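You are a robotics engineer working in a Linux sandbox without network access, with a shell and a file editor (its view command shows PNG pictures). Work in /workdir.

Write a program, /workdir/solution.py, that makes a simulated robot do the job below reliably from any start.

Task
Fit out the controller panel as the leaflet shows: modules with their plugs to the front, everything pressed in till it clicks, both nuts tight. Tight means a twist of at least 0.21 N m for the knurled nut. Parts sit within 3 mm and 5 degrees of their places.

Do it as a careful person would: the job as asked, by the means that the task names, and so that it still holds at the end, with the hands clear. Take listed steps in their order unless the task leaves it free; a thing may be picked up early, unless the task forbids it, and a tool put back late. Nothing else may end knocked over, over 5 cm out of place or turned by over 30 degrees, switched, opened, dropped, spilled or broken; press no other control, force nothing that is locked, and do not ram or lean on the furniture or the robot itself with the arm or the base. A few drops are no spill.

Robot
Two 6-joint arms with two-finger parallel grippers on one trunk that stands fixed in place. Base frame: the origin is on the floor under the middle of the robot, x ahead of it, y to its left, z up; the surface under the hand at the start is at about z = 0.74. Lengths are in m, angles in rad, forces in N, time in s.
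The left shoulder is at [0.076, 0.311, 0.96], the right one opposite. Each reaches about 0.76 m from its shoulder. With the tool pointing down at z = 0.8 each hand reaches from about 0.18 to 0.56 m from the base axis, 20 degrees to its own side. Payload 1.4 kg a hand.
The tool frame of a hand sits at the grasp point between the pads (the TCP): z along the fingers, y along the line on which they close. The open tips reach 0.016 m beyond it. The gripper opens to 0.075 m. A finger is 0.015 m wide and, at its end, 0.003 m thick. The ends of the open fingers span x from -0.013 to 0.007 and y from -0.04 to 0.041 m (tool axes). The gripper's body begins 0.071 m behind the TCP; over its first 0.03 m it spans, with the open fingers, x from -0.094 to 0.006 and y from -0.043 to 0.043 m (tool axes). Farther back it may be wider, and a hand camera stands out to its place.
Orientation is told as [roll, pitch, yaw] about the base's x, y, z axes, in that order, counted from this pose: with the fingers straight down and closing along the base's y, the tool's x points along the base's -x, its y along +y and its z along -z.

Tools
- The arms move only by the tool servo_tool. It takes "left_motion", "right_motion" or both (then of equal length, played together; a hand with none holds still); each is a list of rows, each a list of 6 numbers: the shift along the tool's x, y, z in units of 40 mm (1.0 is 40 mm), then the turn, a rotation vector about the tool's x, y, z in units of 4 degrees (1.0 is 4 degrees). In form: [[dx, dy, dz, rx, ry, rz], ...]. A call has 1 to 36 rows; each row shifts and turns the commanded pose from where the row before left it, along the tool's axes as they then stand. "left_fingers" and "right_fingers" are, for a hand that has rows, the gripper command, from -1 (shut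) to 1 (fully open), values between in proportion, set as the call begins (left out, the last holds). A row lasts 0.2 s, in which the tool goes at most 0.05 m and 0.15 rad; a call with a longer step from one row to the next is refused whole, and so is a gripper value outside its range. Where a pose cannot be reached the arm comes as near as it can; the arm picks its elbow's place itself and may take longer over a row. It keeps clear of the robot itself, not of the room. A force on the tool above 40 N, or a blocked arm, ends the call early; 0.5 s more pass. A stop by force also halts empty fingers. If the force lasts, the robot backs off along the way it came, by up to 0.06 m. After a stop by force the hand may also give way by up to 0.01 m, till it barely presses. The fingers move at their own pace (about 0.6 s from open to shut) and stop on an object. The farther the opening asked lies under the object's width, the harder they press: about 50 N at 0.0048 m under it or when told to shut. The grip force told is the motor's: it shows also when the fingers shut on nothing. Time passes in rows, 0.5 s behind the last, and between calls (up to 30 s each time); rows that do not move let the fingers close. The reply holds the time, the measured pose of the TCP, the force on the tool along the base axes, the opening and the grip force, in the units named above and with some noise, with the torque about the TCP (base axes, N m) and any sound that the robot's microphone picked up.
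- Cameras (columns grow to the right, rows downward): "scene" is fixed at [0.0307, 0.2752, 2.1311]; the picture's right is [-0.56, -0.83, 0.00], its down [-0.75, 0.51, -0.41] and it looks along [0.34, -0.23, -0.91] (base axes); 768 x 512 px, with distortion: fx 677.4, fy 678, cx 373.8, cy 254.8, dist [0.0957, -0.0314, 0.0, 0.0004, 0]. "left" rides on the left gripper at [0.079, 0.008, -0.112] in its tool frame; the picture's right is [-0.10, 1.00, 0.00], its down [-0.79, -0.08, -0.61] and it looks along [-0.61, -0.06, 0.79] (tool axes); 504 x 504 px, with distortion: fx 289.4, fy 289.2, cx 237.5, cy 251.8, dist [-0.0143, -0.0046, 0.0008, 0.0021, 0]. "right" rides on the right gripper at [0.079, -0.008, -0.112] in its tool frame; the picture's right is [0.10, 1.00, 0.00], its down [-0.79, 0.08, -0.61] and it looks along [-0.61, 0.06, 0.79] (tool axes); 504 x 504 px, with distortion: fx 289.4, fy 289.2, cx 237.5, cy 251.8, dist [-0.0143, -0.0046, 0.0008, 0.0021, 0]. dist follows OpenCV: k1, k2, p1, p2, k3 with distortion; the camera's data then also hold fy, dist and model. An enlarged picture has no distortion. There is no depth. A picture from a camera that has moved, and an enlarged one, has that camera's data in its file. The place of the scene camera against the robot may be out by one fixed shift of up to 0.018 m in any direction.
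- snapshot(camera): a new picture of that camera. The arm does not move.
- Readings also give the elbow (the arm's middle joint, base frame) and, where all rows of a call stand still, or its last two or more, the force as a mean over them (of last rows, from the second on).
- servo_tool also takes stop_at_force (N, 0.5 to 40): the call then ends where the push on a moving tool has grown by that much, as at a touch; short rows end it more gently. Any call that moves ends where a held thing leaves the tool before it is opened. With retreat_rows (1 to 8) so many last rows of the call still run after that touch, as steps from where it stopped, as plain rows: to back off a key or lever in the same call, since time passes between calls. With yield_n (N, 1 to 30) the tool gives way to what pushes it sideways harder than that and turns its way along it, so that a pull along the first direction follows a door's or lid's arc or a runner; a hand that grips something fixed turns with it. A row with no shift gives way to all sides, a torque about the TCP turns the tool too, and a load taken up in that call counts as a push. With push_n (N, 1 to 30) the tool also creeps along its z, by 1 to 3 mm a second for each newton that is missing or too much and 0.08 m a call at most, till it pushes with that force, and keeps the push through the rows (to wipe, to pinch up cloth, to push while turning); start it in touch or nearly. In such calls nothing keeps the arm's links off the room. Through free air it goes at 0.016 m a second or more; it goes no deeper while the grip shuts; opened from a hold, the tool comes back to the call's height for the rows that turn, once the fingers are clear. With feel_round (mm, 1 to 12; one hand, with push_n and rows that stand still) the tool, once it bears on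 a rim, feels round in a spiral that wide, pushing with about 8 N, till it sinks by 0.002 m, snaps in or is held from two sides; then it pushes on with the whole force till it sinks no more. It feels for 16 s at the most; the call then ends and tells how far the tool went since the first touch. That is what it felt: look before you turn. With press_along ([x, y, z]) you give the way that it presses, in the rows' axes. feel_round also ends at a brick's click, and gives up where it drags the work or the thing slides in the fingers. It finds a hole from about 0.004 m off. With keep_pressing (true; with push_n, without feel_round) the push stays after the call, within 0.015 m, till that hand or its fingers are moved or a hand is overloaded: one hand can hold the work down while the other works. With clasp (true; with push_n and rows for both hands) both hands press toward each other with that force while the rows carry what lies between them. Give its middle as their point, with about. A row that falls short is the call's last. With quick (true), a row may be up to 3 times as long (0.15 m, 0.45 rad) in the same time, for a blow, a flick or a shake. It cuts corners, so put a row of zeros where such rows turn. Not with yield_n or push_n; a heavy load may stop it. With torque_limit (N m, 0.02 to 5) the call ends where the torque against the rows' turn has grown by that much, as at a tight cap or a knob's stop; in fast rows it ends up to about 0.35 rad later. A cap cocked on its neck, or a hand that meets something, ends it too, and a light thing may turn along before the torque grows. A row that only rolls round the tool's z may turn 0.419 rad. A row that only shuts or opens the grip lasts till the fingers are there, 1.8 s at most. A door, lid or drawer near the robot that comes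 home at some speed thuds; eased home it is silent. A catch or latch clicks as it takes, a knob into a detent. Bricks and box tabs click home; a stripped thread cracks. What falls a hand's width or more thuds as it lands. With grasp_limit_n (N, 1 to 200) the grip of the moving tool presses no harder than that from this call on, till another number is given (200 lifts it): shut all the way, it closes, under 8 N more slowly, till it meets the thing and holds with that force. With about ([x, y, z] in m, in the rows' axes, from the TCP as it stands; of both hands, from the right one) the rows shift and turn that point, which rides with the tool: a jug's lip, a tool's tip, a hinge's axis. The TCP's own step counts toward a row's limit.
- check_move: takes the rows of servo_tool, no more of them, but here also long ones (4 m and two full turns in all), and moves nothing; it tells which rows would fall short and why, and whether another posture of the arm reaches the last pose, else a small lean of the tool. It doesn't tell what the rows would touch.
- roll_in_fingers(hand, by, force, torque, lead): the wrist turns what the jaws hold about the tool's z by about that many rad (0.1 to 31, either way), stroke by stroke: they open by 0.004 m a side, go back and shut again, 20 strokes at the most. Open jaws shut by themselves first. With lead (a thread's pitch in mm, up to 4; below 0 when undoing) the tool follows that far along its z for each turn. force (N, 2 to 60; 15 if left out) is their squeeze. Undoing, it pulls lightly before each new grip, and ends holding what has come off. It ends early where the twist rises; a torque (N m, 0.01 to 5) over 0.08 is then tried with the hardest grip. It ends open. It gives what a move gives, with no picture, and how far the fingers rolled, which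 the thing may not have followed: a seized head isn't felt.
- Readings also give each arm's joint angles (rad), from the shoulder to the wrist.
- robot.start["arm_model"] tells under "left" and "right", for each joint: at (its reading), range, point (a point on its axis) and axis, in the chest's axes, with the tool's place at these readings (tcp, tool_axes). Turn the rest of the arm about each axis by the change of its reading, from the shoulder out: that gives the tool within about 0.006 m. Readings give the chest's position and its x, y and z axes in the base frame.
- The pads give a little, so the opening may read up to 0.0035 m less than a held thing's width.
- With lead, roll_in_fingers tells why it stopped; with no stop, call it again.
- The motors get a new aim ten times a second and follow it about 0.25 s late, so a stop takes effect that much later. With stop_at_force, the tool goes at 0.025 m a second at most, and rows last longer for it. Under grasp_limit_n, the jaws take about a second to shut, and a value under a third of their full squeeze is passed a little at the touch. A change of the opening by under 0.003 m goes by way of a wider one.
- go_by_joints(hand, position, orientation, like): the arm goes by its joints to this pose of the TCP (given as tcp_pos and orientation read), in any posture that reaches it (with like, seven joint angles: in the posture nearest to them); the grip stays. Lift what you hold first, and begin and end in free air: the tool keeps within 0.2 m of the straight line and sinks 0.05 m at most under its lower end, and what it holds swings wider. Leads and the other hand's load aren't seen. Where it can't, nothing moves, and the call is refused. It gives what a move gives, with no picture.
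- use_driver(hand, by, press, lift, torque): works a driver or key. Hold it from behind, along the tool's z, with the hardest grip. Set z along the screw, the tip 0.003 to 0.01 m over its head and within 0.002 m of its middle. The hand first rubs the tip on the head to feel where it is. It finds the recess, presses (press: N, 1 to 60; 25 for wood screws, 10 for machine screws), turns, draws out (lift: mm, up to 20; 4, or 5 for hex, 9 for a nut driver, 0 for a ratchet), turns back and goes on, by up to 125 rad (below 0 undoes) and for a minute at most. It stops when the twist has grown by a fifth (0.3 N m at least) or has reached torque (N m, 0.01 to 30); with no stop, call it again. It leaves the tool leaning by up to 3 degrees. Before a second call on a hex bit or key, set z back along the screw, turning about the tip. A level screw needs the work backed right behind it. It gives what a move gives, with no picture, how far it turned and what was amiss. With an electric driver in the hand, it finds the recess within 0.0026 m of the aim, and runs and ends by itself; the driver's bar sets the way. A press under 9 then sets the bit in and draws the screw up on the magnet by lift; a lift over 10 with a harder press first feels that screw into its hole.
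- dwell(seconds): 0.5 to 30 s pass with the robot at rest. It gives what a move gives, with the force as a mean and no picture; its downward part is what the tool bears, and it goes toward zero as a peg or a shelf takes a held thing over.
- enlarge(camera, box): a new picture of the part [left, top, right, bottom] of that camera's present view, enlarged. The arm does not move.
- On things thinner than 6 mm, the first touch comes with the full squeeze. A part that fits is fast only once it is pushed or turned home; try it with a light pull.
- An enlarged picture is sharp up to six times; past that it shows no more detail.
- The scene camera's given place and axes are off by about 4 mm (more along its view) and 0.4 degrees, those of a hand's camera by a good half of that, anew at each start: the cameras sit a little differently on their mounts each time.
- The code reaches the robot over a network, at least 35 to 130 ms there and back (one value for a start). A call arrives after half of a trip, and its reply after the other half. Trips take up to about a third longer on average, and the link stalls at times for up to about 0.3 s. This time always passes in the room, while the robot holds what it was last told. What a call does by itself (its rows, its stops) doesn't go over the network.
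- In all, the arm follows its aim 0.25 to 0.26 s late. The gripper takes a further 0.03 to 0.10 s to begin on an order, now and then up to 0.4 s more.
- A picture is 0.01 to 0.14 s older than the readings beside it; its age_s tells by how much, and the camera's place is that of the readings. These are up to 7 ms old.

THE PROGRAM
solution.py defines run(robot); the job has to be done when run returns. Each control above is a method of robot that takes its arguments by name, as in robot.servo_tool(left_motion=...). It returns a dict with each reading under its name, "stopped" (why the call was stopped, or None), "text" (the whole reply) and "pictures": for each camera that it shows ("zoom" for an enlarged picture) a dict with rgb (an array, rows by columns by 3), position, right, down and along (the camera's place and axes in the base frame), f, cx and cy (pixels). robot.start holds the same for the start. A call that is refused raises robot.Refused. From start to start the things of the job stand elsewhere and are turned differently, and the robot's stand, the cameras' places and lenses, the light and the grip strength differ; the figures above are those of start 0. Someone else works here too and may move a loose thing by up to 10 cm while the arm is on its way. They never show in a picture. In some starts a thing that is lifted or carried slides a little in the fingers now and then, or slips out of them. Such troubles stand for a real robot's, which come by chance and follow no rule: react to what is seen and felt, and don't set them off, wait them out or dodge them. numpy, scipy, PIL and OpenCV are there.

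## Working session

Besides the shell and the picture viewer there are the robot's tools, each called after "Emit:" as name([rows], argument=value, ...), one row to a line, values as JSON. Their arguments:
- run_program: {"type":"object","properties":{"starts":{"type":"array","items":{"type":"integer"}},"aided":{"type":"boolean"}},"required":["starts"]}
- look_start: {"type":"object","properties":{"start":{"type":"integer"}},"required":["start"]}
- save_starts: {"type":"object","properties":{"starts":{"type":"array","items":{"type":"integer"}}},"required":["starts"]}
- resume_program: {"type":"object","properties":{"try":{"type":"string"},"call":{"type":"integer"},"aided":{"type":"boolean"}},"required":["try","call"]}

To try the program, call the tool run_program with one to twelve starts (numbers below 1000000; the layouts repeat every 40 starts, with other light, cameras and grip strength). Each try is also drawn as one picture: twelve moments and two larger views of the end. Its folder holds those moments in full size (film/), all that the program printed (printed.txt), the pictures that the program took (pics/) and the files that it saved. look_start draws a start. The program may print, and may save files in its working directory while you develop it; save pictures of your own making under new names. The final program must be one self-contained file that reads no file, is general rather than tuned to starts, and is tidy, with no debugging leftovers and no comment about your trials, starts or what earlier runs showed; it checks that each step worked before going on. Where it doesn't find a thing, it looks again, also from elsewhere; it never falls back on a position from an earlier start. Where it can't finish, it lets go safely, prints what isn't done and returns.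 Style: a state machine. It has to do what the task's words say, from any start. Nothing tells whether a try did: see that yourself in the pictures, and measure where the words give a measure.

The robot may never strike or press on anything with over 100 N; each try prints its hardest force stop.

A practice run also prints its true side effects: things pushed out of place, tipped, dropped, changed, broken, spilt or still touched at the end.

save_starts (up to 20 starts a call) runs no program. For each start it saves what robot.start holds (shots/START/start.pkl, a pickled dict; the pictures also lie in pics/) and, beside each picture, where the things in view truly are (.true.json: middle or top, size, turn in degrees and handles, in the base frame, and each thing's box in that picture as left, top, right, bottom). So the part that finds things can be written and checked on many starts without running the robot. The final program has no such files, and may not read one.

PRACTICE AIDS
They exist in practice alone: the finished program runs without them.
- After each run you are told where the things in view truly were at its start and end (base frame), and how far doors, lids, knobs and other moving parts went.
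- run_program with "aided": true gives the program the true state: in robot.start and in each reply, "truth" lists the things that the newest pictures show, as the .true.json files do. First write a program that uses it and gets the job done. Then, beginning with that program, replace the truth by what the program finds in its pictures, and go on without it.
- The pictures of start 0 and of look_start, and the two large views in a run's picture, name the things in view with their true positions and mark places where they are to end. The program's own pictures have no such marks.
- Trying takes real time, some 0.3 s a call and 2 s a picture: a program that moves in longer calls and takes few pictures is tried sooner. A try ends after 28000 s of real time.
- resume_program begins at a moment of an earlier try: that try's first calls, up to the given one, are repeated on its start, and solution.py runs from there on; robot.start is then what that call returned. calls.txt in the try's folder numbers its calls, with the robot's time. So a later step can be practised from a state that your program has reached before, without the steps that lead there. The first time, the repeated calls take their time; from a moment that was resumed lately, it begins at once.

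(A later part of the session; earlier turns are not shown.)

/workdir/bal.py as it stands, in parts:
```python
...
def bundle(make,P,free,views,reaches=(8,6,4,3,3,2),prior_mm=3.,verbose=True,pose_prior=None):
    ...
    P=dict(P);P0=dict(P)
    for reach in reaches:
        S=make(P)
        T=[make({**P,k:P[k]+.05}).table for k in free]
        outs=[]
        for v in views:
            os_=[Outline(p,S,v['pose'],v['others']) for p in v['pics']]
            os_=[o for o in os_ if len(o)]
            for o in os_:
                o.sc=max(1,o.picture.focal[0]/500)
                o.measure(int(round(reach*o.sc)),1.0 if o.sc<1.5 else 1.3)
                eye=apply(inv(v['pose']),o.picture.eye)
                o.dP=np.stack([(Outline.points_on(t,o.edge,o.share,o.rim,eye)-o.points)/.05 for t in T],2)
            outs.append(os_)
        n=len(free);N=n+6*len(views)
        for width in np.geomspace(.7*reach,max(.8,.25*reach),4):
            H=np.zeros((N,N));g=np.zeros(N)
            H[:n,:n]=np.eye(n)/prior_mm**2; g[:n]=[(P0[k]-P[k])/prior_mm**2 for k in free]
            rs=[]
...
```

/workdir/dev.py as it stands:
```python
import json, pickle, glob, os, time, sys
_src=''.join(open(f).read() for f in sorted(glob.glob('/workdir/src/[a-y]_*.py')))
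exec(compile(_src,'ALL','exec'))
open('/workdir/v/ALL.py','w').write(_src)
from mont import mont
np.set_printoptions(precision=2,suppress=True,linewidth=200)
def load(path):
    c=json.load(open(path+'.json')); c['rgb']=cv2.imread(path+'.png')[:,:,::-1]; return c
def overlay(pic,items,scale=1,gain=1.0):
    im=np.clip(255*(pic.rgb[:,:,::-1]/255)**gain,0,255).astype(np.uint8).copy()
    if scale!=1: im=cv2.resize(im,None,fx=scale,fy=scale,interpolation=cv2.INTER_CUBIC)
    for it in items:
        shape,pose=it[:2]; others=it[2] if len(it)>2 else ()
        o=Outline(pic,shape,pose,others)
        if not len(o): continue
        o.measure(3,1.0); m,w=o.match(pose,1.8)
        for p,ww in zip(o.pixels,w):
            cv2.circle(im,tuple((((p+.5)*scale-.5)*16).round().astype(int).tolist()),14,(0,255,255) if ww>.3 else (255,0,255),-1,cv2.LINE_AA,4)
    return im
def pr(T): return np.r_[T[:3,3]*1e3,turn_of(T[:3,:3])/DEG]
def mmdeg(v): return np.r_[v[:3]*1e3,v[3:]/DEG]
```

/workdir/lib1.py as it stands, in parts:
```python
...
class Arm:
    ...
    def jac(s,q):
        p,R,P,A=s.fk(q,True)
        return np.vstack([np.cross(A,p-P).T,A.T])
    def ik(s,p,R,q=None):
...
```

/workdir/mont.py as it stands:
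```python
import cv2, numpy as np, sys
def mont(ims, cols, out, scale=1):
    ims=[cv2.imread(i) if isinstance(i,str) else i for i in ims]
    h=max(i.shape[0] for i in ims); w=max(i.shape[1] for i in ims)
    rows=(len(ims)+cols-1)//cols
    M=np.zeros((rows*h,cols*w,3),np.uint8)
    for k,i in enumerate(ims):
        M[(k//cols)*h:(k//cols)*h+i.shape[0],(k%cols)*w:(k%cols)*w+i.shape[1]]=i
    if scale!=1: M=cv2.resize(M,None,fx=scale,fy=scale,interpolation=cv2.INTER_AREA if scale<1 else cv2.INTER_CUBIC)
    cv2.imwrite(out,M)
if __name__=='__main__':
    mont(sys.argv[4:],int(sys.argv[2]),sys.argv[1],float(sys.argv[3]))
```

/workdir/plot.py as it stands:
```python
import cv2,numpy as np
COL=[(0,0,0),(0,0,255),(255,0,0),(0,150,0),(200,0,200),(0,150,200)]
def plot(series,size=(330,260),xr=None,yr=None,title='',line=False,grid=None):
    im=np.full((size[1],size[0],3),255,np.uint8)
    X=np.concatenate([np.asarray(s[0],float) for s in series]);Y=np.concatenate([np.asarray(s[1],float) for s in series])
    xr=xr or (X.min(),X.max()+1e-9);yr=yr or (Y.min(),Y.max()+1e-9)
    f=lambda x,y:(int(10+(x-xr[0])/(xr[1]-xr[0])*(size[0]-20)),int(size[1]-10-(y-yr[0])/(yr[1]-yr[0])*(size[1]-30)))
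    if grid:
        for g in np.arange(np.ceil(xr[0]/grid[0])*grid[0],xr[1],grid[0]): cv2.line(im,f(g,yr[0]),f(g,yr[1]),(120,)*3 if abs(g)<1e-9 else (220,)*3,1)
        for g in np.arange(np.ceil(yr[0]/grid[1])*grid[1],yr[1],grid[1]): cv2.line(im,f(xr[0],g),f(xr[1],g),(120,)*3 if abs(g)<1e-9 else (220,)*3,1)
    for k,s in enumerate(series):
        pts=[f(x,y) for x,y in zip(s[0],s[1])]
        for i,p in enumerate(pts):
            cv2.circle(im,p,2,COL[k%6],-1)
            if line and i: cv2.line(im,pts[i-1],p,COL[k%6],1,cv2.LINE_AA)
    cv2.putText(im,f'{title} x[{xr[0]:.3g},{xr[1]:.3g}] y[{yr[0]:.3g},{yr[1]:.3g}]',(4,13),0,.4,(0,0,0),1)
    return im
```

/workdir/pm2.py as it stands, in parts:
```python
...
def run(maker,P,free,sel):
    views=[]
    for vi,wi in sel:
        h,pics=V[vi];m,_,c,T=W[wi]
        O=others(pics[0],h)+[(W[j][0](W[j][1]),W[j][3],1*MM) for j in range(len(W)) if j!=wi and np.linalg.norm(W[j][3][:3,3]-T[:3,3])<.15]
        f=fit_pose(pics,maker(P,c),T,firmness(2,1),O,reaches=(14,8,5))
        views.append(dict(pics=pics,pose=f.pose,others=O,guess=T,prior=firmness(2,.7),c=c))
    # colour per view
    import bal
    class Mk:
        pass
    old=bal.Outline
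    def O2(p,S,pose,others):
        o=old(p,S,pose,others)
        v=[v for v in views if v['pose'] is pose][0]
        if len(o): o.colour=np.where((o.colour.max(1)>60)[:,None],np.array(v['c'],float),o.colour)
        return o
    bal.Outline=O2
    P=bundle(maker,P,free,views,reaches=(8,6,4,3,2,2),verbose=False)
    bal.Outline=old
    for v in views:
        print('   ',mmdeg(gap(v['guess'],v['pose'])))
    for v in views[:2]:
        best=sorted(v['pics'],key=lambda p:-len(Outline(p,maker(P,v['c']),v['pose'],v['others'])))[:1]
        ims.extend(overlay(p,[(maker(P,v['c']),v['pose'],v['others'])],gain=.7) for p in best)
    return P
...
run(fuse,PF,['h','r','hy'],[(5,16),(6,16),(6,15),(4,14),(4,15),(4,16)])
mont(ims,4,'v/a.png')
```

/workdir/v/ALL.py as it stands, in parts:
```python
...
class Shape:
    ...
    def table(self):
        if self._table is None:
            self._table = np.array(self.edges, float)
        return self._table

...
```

View /workdir/v/a.png

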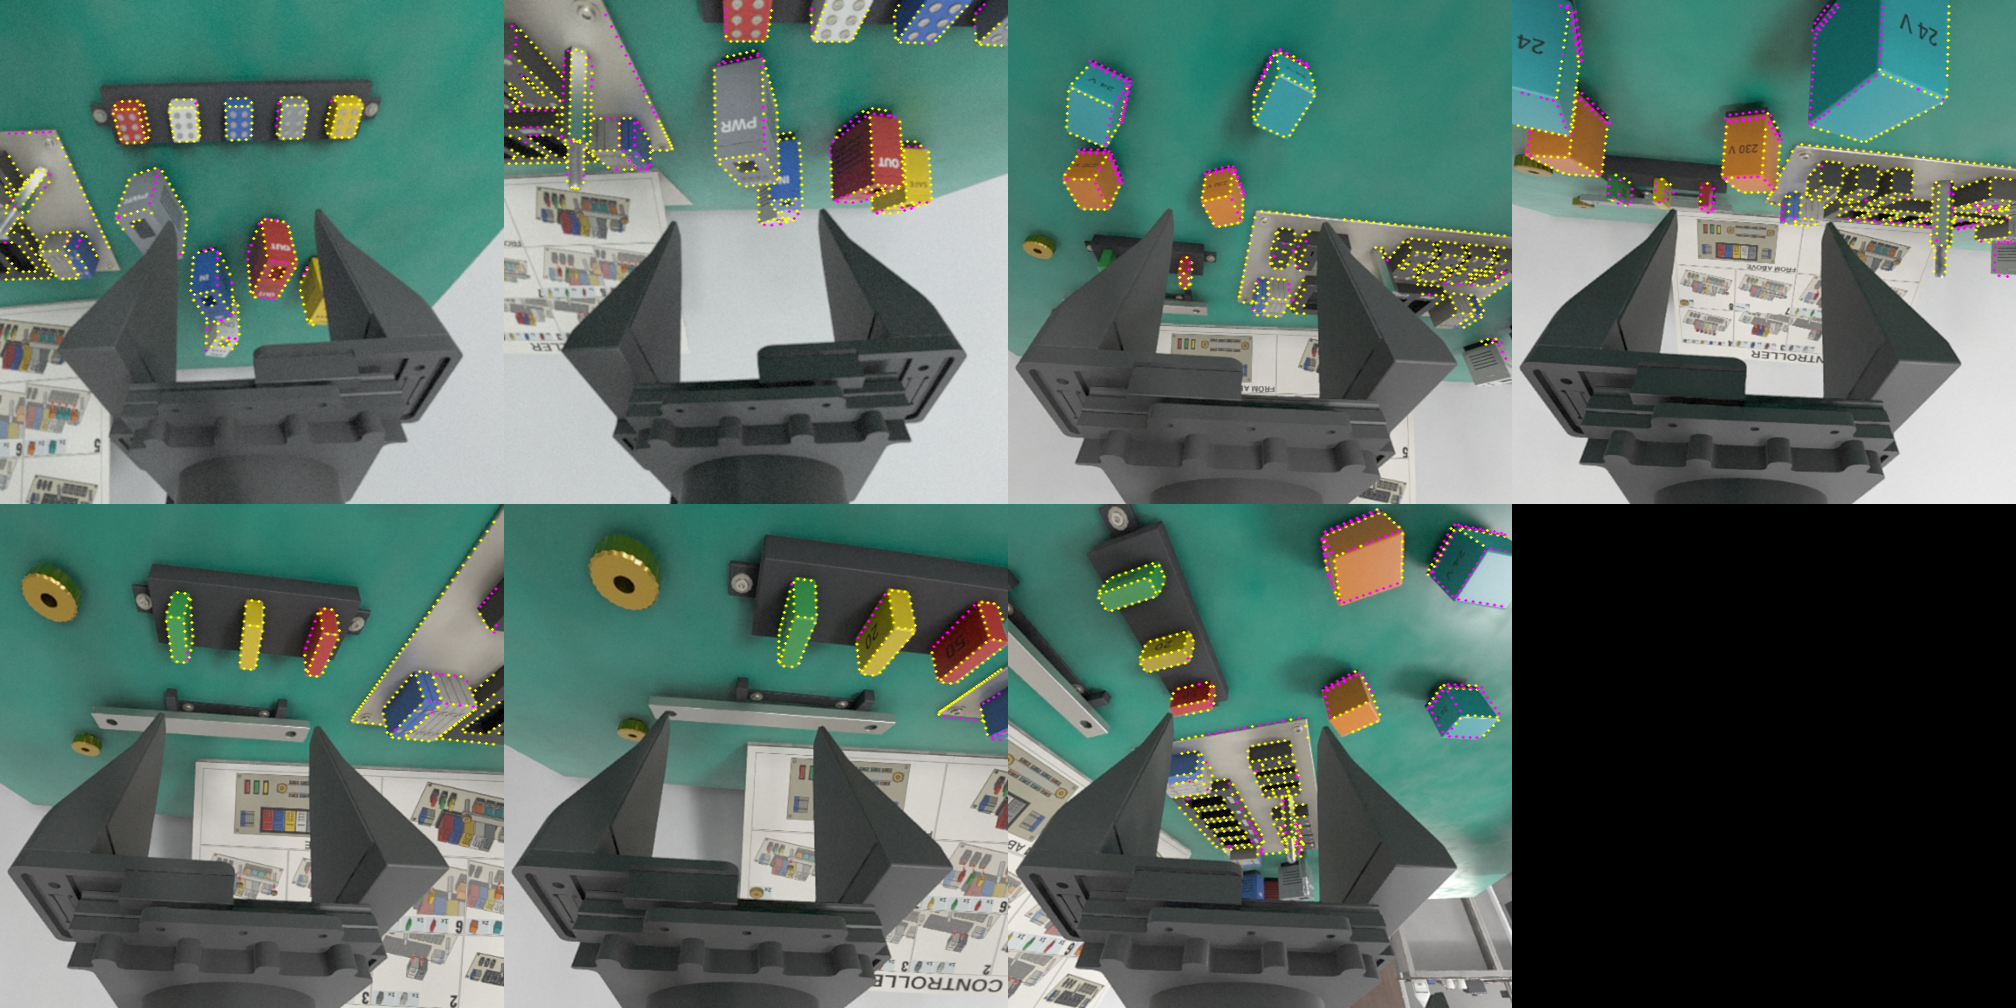

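```bash
cd /workdir; python - <<'E'
s=open('bal.py').read()
s=s.replace("            for o in os_:\n                o.sc=","            for o in os_:\n                if 'c' in v: o.colour=np.where((o.colour==v.get('c0',S.table[0,12:15])).all(1)[:,None],np.array(v['c'],float),o.colour)\n                o.sc=")
open('bal.py','w').write(s)
s=open('pm2.py').read()
a=s.index('    # colour per view');b=s.index('    P=bundle')
s=s[:a]+s[b:].replace("    bal.Outline=old\n","")
s=s.replace("mont(ims,4,'v/a.png')","mont(ims,4,'v/a.png',.8)")
open('pm2.py','w').write(s)
E
python pm2.py
```

```text
h=54.48(0.10) r=0.07(0.14) fx=22.97(0.17) fy=11.03(0.08) sx=-12.07(0.15) shx=9.25(0.14) shy=6.31(0.06)
    [ 1.08 -0.22 -0.29 -0.52 -0.22  0.13]
    [ 0.45 -0.06  0.54 -0.05 -0.23  0.04]
    [ 1.32 -0.43 -0.31 -0.5  -0.5  -0.27]
    [ 0.83 -0.42  0.45 -0.17  0.08  0.1 ]
    [-0.2   0.04 -0.31 -0.17  0.01 -0.15]
    [ 0.35  0.38  0.46  0.1  -0.24 -0.34]
h=15.55(0.22) r=0.37(0.22) hx=11.93(0.05)
    [ 0.25  0.04  0.76 -0.4  -0.76 -0.22]
    [-1.57 -0.58  1.14  0.12  1.19 -0.02]
    [-0.47 -0.4   0.44  0.06 -1.03 -0.18]
    [ 0.25 -0.35  0.16 -0.64  0.17 -0.33]
    [ 0.48  0.21 -0.24  0.56  0.09 -0.  ]
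hx=13.76(0.04) hy=10.80(0.04) b0=9.16(0.10) b1=9.21(0.10) r=2.51(0.13)
    [-3.39 -0.3   1.06 -0.16  1.1   0.79]
    [-0.61 -0.54  5.79  0.29 -1.65 -0.53]
    [-6.14 -0.29  6.83 -1.44  0.61 -0.88]
    [-1.97 -1.29  1.54  0.09 -0.84  0.58]
    [ 0.84 -1.18  4.4  -0.51  0.08 -0.25]
    [ 1.3  -0.29  0.92 -0.29  0.23  0.2 ]
h=21.12(0.16) r=0.92(0.15) hy=4.55(0.03)
    [ 0.39  0.01 -0.45 -0.53  1.27 -0.45]
    [-0.36  0.11  0.11 -0.01 -0.23 -0.42]
    [-0.13  0.2   0.1   0.38 -0.32 -0.48]
    [ 1.68 -0.12 -1.46 -0.55 -0.27 -0.15]
    [ 1.41 -0.23 -0.96 -0.56 -0.19 -0.22]
    [ 1.07 -0.36 -0.25 -0.64 -0.18 -0.6 ]
```

```bash
cd /workdir; D=runs/004_start0/pics; ls runs/001_start0/pics runs/002_start*/pics | grep png | tr '\n' ' '; python mont.py v/a.png 3 1 $D/031_right.png $D/032_zoom.png $D/033_left.png; cat sid2.py | head -40
```

```text
000_left.png 000_right.png 000_scene.png 001_zoom.png 002_zoom.png 003_zoom.png 004_zoom.png 005_zoom.png 006_zoom.png 007_zoom.png 008_zoom.png exec(open('sid.py').read().split('out={}')[0])
from plot import plot
out={}
def qmeas(A,r,h):
    q=np.array(r[h+'_joint angles'])[kin.IDX]
    p,R=A.fk(q);J=A.jac(q)
    e=np.r_[np.array(r[h+'_tcp_pos'])-p,turn_of(kin.rpy2R(r[h+'_orientation'])@R.T)]
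    W=np.r_[[1/.1e-3]*3,[1/.5e-3]*3]**2
    return q+np.linalg.solve(J.T@(W[:,None]*J)+np.eye(6)/.5e-3**2,J.T@(W*e))
for s in (3,10):
    rec=pickle.load(open(f'runs/006_start{s}/rec.pkl','rb'))
    A=kin.Arm(rec[0][1]['arm_model']['left'])
    rows=[]
    for e in rec:
        if e[0]=='move': mv=e
        if e[0]=='pic':
            p=Picture(e[2]);O=others(p,'left');f=relocate(p,O)
            r=mv[4];q=np.array(r['left_joint angles'])[kin.IDX]
            Tr=frame(r['left_tcp_pos'],kin.rpy2R(r['left_orientation']))
            qc,_=A.ik(mv[2],mv[3],q)
            Tt=T0@inv(f.pose)@Tr
            rows.append(np.r_[qc,q,qmeas(A,r,'left'),f.score,mmdeg(gap(Tr,Tt)),r.get('left_mean force',r['left_wrist_force']),r['left_wrist_torque'],mmdeg(gap(frame(mv[2],mv[3]),Tr)),mv[2][2]])
    out[s]=np.array(rows)
pickle.dump(out,open('v/sid2.pkl','wb'))
ims=[]
for j in range(6):
    ims.append(plot([((R[:32,j]-R[0,j])*1e3,(R[:32,12+j]-R[0,j])*1e3) for R in out.values()],xr=(-35,35),yr=(-35,35),line=True,grid=(10,10),title=f'j{j+1}'))
for j in range(6):
    ims.append(plot([(np.arange(40),R[:40,19+j]-np.median(R[:40,19+j])) for R in out.values()],yr=(-3,3) if j<3 else (-1,1),title='err '+'x y z rx ry rz'.split()[j],grid=(6,.5),line=True))
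mont(ims,6,'v/a.png')
np.set_printoptions(precision=1)
for s,R in out.items():
    print('dither',s)
    for r in R[32:40]: print(((r[:6]-r[12:18])*1e3),r[31:37],r[19:25])
R=out[3]
print('press')
for r in R[40:]: print(round(r[37]*1e3),((r[:6]-r[12:18])*1e3).round().astype(int),'read-cmd',r[[31,32,33,35]],'true-read',r[[19,20,21,23]]-R[40,[19,20,21,23]],'F',r[25:28],'T',r[28:31].round(2))ls: cannot access 'runs/002_start*/pics': No such file or directory
```

View /workdir/v/a.png

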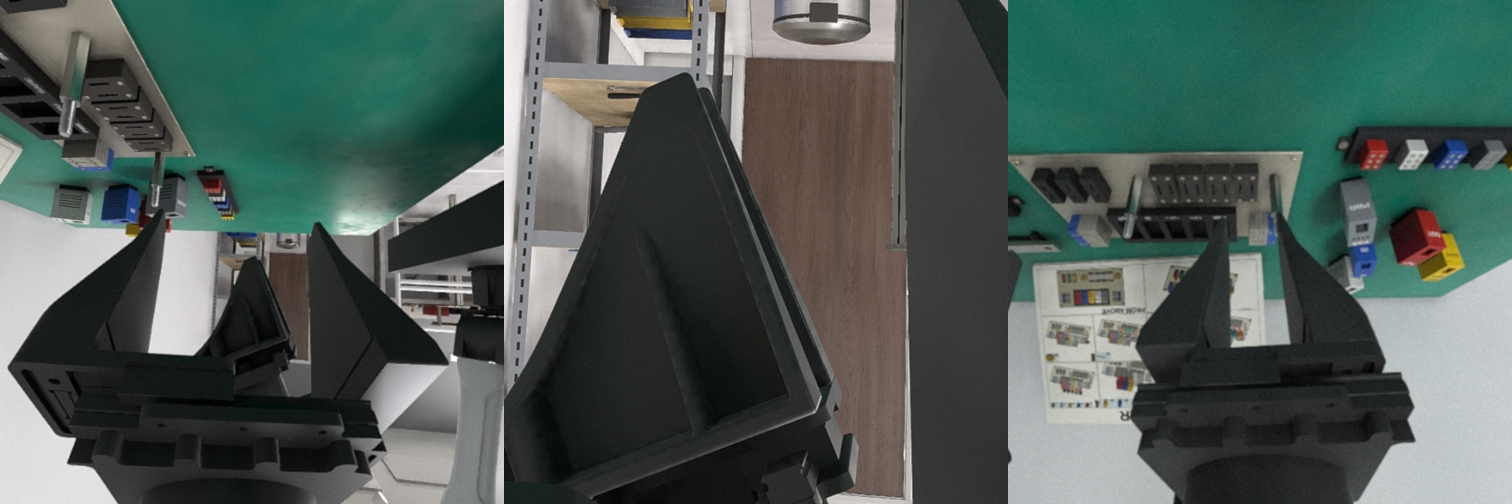

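```bash
cd /workdir; df -h . | tail -1
python - <<'E'
import pickle,json,numpy as np,kin
from dev import *
for s in range(20):
    d=pickle.load(open(f'shots/{s}/start.pkl','rb'));c=d['pictures']['scene']
    T=json.load(open(f'shots/{s}/pics/000_scene.true.json'))['things']
    b=[t for t in T if t['name']=='hold-down bar']
    print(s,np.array(c['position']),round(c['f']),np.array(d['chest position']),[(t['centre'],t['yaw']+90,t['tilt']) for t in b])
rec=pickle.load(open('runs/006_start3/rec.pkl','rb'));A=kin.Arm(rec[0][1]['arm_model']['left']);K=np.array([80,80,80,10,10,10.])
E=[]
for e in rec:
    if e[0]=='move':
        r=e[4];q=np.array(r['left_joint angles'])[kin.IDX];qc,_=A.ik(e[2],e[3],q)
        w=np.r_[r.get('left_mean force',r['left_wrist_force']),r['left_wrist_torque']]
        E.append(np.r_[(qc-q)*1e3,-A.jac(q).T@w/K*1e3])
E=np.array(E);np.set_printoptions(precision=1)
print(E[[2,5,9,14,20,30,42,44,46,48,50]]);print((E[:,:6]-E[:,6:]).mean(0),(E[:,:6]-E[:,6:]).std(0))
print(rec[3][4]['text'] if rec[3][0]=='move' else [e for e in rec if e[0]=='move'][3][4]['text'])
E
```

```text
/dev/vda        252G  2.0G   80G   3% /
0 [0.03 0.28 2.13] 677 [-0.    0.    0.96] [([0.667, -0.255, 0.754], 2.0, 0)]
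1 [0.06 0.89 1.78] 677 [0.   0.   0.96] [([0.671, -0.246, 0.751], -38.0, 5)]
2 [ 0.25 -0.52  1.7 ] 526 [0.   0.   0.96] [([0.669, -0.234, 0.754], 3.0, 0)]
3 [0.21 0.01 1.84] 546 [0.   0.   0.96] [([0.678, -0.272, 0.754], 11.0, 0)]
4 [0.32 0.58 1.65] 514 [ 0.   -0.    0.96] [([0.773, -0.217, 0.744], -7.0, 0)]
5 [0.27 0.68 1.57] 537 [-0.    0.    0.96] [([0.667, -0.255, 0.754], 3.0, 0)]
6 [ 0.07 -0.49  1.64] 669 [ 0.   -0.    0.96] [([0.643, -0.232, 0.754], -1.0, 0)]
7 [ 0.28 -0.2   1.85] 586 [-0.   -0.    0.96] [([0.673, -0.257, 0.754], 2.0, 0)]
8 [0.32 0.71 1.54] 537 [ 0.   -0.    0.96] [([0.676, -0.254, 0.754], -7.0, 0)]
9 [0.2  0.17 1.83] 526 [0.   0.   0.96] [([0.663, -0.273, 0.754], -4.0, 0)]
10 [0.12 0.89 1.82] 677 [0.   0.   0.96] [([0.697, -0.254, 0.749], 7.0, 33)]
11 [0.13 0.92 1.79] 677 [ 0.   -0.    0.96] [([0.647, -0.233, 0.754], -1.0, 0)]
12 [ 0.33 -0.7   1.46] 509 [ 0.   -0.    0.96] [([0.67, -0.152, 0.751], -21.0, 5)]
13 [0.18 0.04 1.83] 560 [ 0.   -0.    0.96] [([0.667, -0.271, 0.754], 3.0, 0)]
14 [ 0.23 -0.51  1.7 ] 520 [ 0.   -0.    0.96] [([0.667, -0.253, 0.754], -4.0, 0)]
15 [0.06 0.26 2.14] 677 [-0.    0.    0.96] [([0.66, -0.249, 0.754], 0.0, 0)]
16 [ 0.27 -0.01  1.86] 562 [ 0.   -0.    0.96] [([0.664, -0.238, 0.754], 5.0, 0)]
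17 [0.27 0.78 1.45] 566 [-0.    0.    0.96] [([0.692, -0.277, 0.749], -11.0, 29)]
18 [ 0.13 -0.49  1.67] 616 [-0.   -0.    0.96] [([0.712, -0.25, 0.744], -9.0, 0)]
19 [ 0.3  -0.    1.87] 563 [-0.    0.    0.96] [([0.708, -0.222, 0.744], -4.0, 0)]
[[   5.3   14.8   -9.1    0.3   13.6    9.8    7.5   -5.9  -25.1 -171.6  -23.2   23.1]
 [   6.3    9.8   -2.1    0.3    9.6    5.8    9.6   -9.1  -18.7 -113.8  -21.3   17.2]
 [   2.3    1.1    1.5   -1.     2.9   -0.9   -0.3    3.2    6.    35.4    2.3   -5.9]
 [  -3.7  -18.5    5.2   -6.3   -6.8  -10.5   -4.9   -4.     4.7   50.5   19.1  -12. ]
 [  -0.7   -7.2  -10.1    0.3    1.6   -2.2    1.   -15.5  -18.4  -85.7    0.     7.5]
 [   3.3   13.1  -10.4    5.     7.9    3.1   -2.3   -0.3   -3.8  -28.3    3.7    1.4]
 [   3.9   15.2    8.3  -18.     7.8    0.8   -1.9    8.2    6.9   18.7    5.     1.5]
 [   1.9   16.9    4.7  -18.2    7.8    0.8   -0.9    9.4    6.4   14.7   -1.6    4.2]
 [   1.9   15.5    3.6  -13.8    7.8    0.8   -0.     8.2    3.6    3.1   -2.3    5.6]
 [   1.9   19.     2.1  -17.6    7.8    0.8   -1.5   10.4    6.5   14.8   -0.8    3.1]
 [  -0.1   40.2    3.   -35.7   -0.2    0.8   -1.9   29.9    6.6  -14.9  -18.8   15. ]]
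[ 0.6  4.2 -0.6  9.2  4.4 -2.4] [ 3.2 13.9  9.2 80.6 18.6  9.2]
t: 6.0
left_tcp_pos: [0.5695, 0.0616, 0.8725]
left_orientation: [0.0, -0.66, -0.007]
left_wrist_force: [0.3, 0.2, 0.1]
left_wrist_torque: [0.02, 0.04, -0.06]
left_opening: 0.075
left_finger_force: 0.0
left_joint angles: [0.494, 0.82, 0.0, 1.183, 0.538, 1.862, 0.396]
left_elbow: [0.248, 0.1989, 1.14]
right_tcp_pos: [0.2599, -0.4648, 0.9875]
right_orientation: [-0.009, 0.013, -0.002]
right_wrist_force: [-0.6, 0.7, -0.4]
right_wrist_torque: [0.02, 0.01, -0.01]
right_opening: 0.075
right_finger_force: 0.0
right_joint angles: [-0.586, 0.087, 0.0, 1.705, 1.353, 1.585, -0.585]
right_elbow: [0.0959, -0.3241, 1.2228]
left joints allow a turn about the tool's z of: [2.443, -1.571]
chest position: [0.0001, 0.0001, 0.9599]
chest axes: [[1.0, 0.0, 0.0], [0.0, 1.0, 0.0], [0.0, 0.0, 1.0]]
```

```bash
cd /workdir; cat runs/004_start0/pics/002_left.json; echo; cat runs/004_start0/pics/003_zoom.json; echo; cat runs/001_start0/pics/006_zoom.json; echo; head -5 runs/004_start0/calls.txt | cut -c1-200; python - <<'E'
import pickle,numpy as np
d=pickle.load(open('shots/0/start.pkl','rb'));print(d.keys());print(d['arm_model']['left']); print({k:v for k,v in d['pictures']['left'].items() if k!='rgb'})
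E
ls runs/004_start0 runs/006_start3
```

```text
{"position": [0.4079, 0.3305, 0.9694], "right": [0.1009, 0.9949, 0.0035], "down": [0.735, -0.0769, 0.6737], "along": [0.6706, -0.0654, -0.739], "f": 289.4, "cx": 237.5, "cy": 251.8, "fy": 289.2, "dist": [-0.0143, -0.0046, 0.0008, 0.0021, 0], "model": "radial", "age_s": 0.122}
{"position": [0.4079, 0.3305, 0.9694], "right": [0.1009, 0.9949, 0.0035], "down": [0.7349, -0.0769, 0.6738], "along": [0.6706, -0.0654, -0.739], "f": 1274.5, "cx": 466.6, "cy": 784.8, "age_s": 0.119}
{"position": [0.0307, 0.2752, 2.1311], "right": [-0.5619, -0.8272, 0.0], "down": [-0.7531, 0.5115, -0.4138], "along": [0.3423, -0.2325, -0.9104], "f": 2317.1, "cx": 482.1, "cy": 187.1, "age_s": 0.107}
1 3.0 s servo_tool
2 3.1 s snapshot
3 3.3 s enlarge
4 3.4 s enlarge
5 5.5 s servo_tool
dict_keys(['stopped', 'text', 't', 'left_tcp_pos', 'left_orientation', 'left_wrist_force', 'left_wrist_torque', 'left_opening', 'left_finger_force', 'left_joint angles', 'left_elbow', 'right_tcp_pos', 'right_orientation', 'right_wrist_force', 'right_wrist_torque', 'right_opening', 'right_finger_force', 'right_joint angles', 'right_elbow', 'chest position', 'chest axes', 'pictures', 'arm_model'])
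{'at': [-0.60284, 0.08884, 0.0, 1.71514, 1.33343, 1.58057, -0.59446], 'range': [[-2.58309, 3.01942], [-1.53589, 2.05949], [0.0, 0.0], [0.03491, 3.05433], [-1.53589, 1.53589], [0.03491, 3.10669], [-2.05949, 2.05949]], 'point': [[0.06, 0.3, -0.0409], [0.0765, 0.3113, 0.0], [0.0765, 0.3113, 0.0], [0.0958, 0.3246, 0.263], [0.3035, 0.4676, 0.2648], [0.3363, 0.4902, 0.1909], [0.3037, 0.4682, 0.1555]], 'axis': [[0.0, 0.0, -1.0], [-0.567, 0.8237, 0.0], [0.0, 0.0, 0.0], [-0.567, 0.8237, 0.0], [-0.567, 0.8237, 0.0], [0.8237, 0.567, 0.0043], [0.002, -0.0105, 0.9999]], 'slides': [False, False, False, False, False, False, False], 'tcp': [0.2594, 0.4692, 0.0245], 'tool_axes': [[-1.0, -0.0085, 0.0019], [-0.0084, 0.9999, 0.0106], [-0.002, 0.0105, -0.9999]]}
{'position': array([0.1811, 0.4753, 1.0964]), 'right': array([0.088 , 0.996 , 0.0091]), 'down': array([ 0.7883, -0.0752,  0.6106]), 'along': array([ 0.609 , -0.0465, -0.7918]), 'f': 289.4, 'cx': 237.5, 'cy': 251.8, 'fy': 289.2, 'dist': array([-0.0143, -0.0046,  0.0008,  0.0021,  0.    ]), 'model': 'radial', 'age_s': 0.109}
runs/004_start0:
calls.txt
film
film.png
pics
printed.txt
rec.pkl
solution.py

runs/006_start3:
calls.txt
film
film.png
pics
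printed.txt
rec.pkl
solution.py
```

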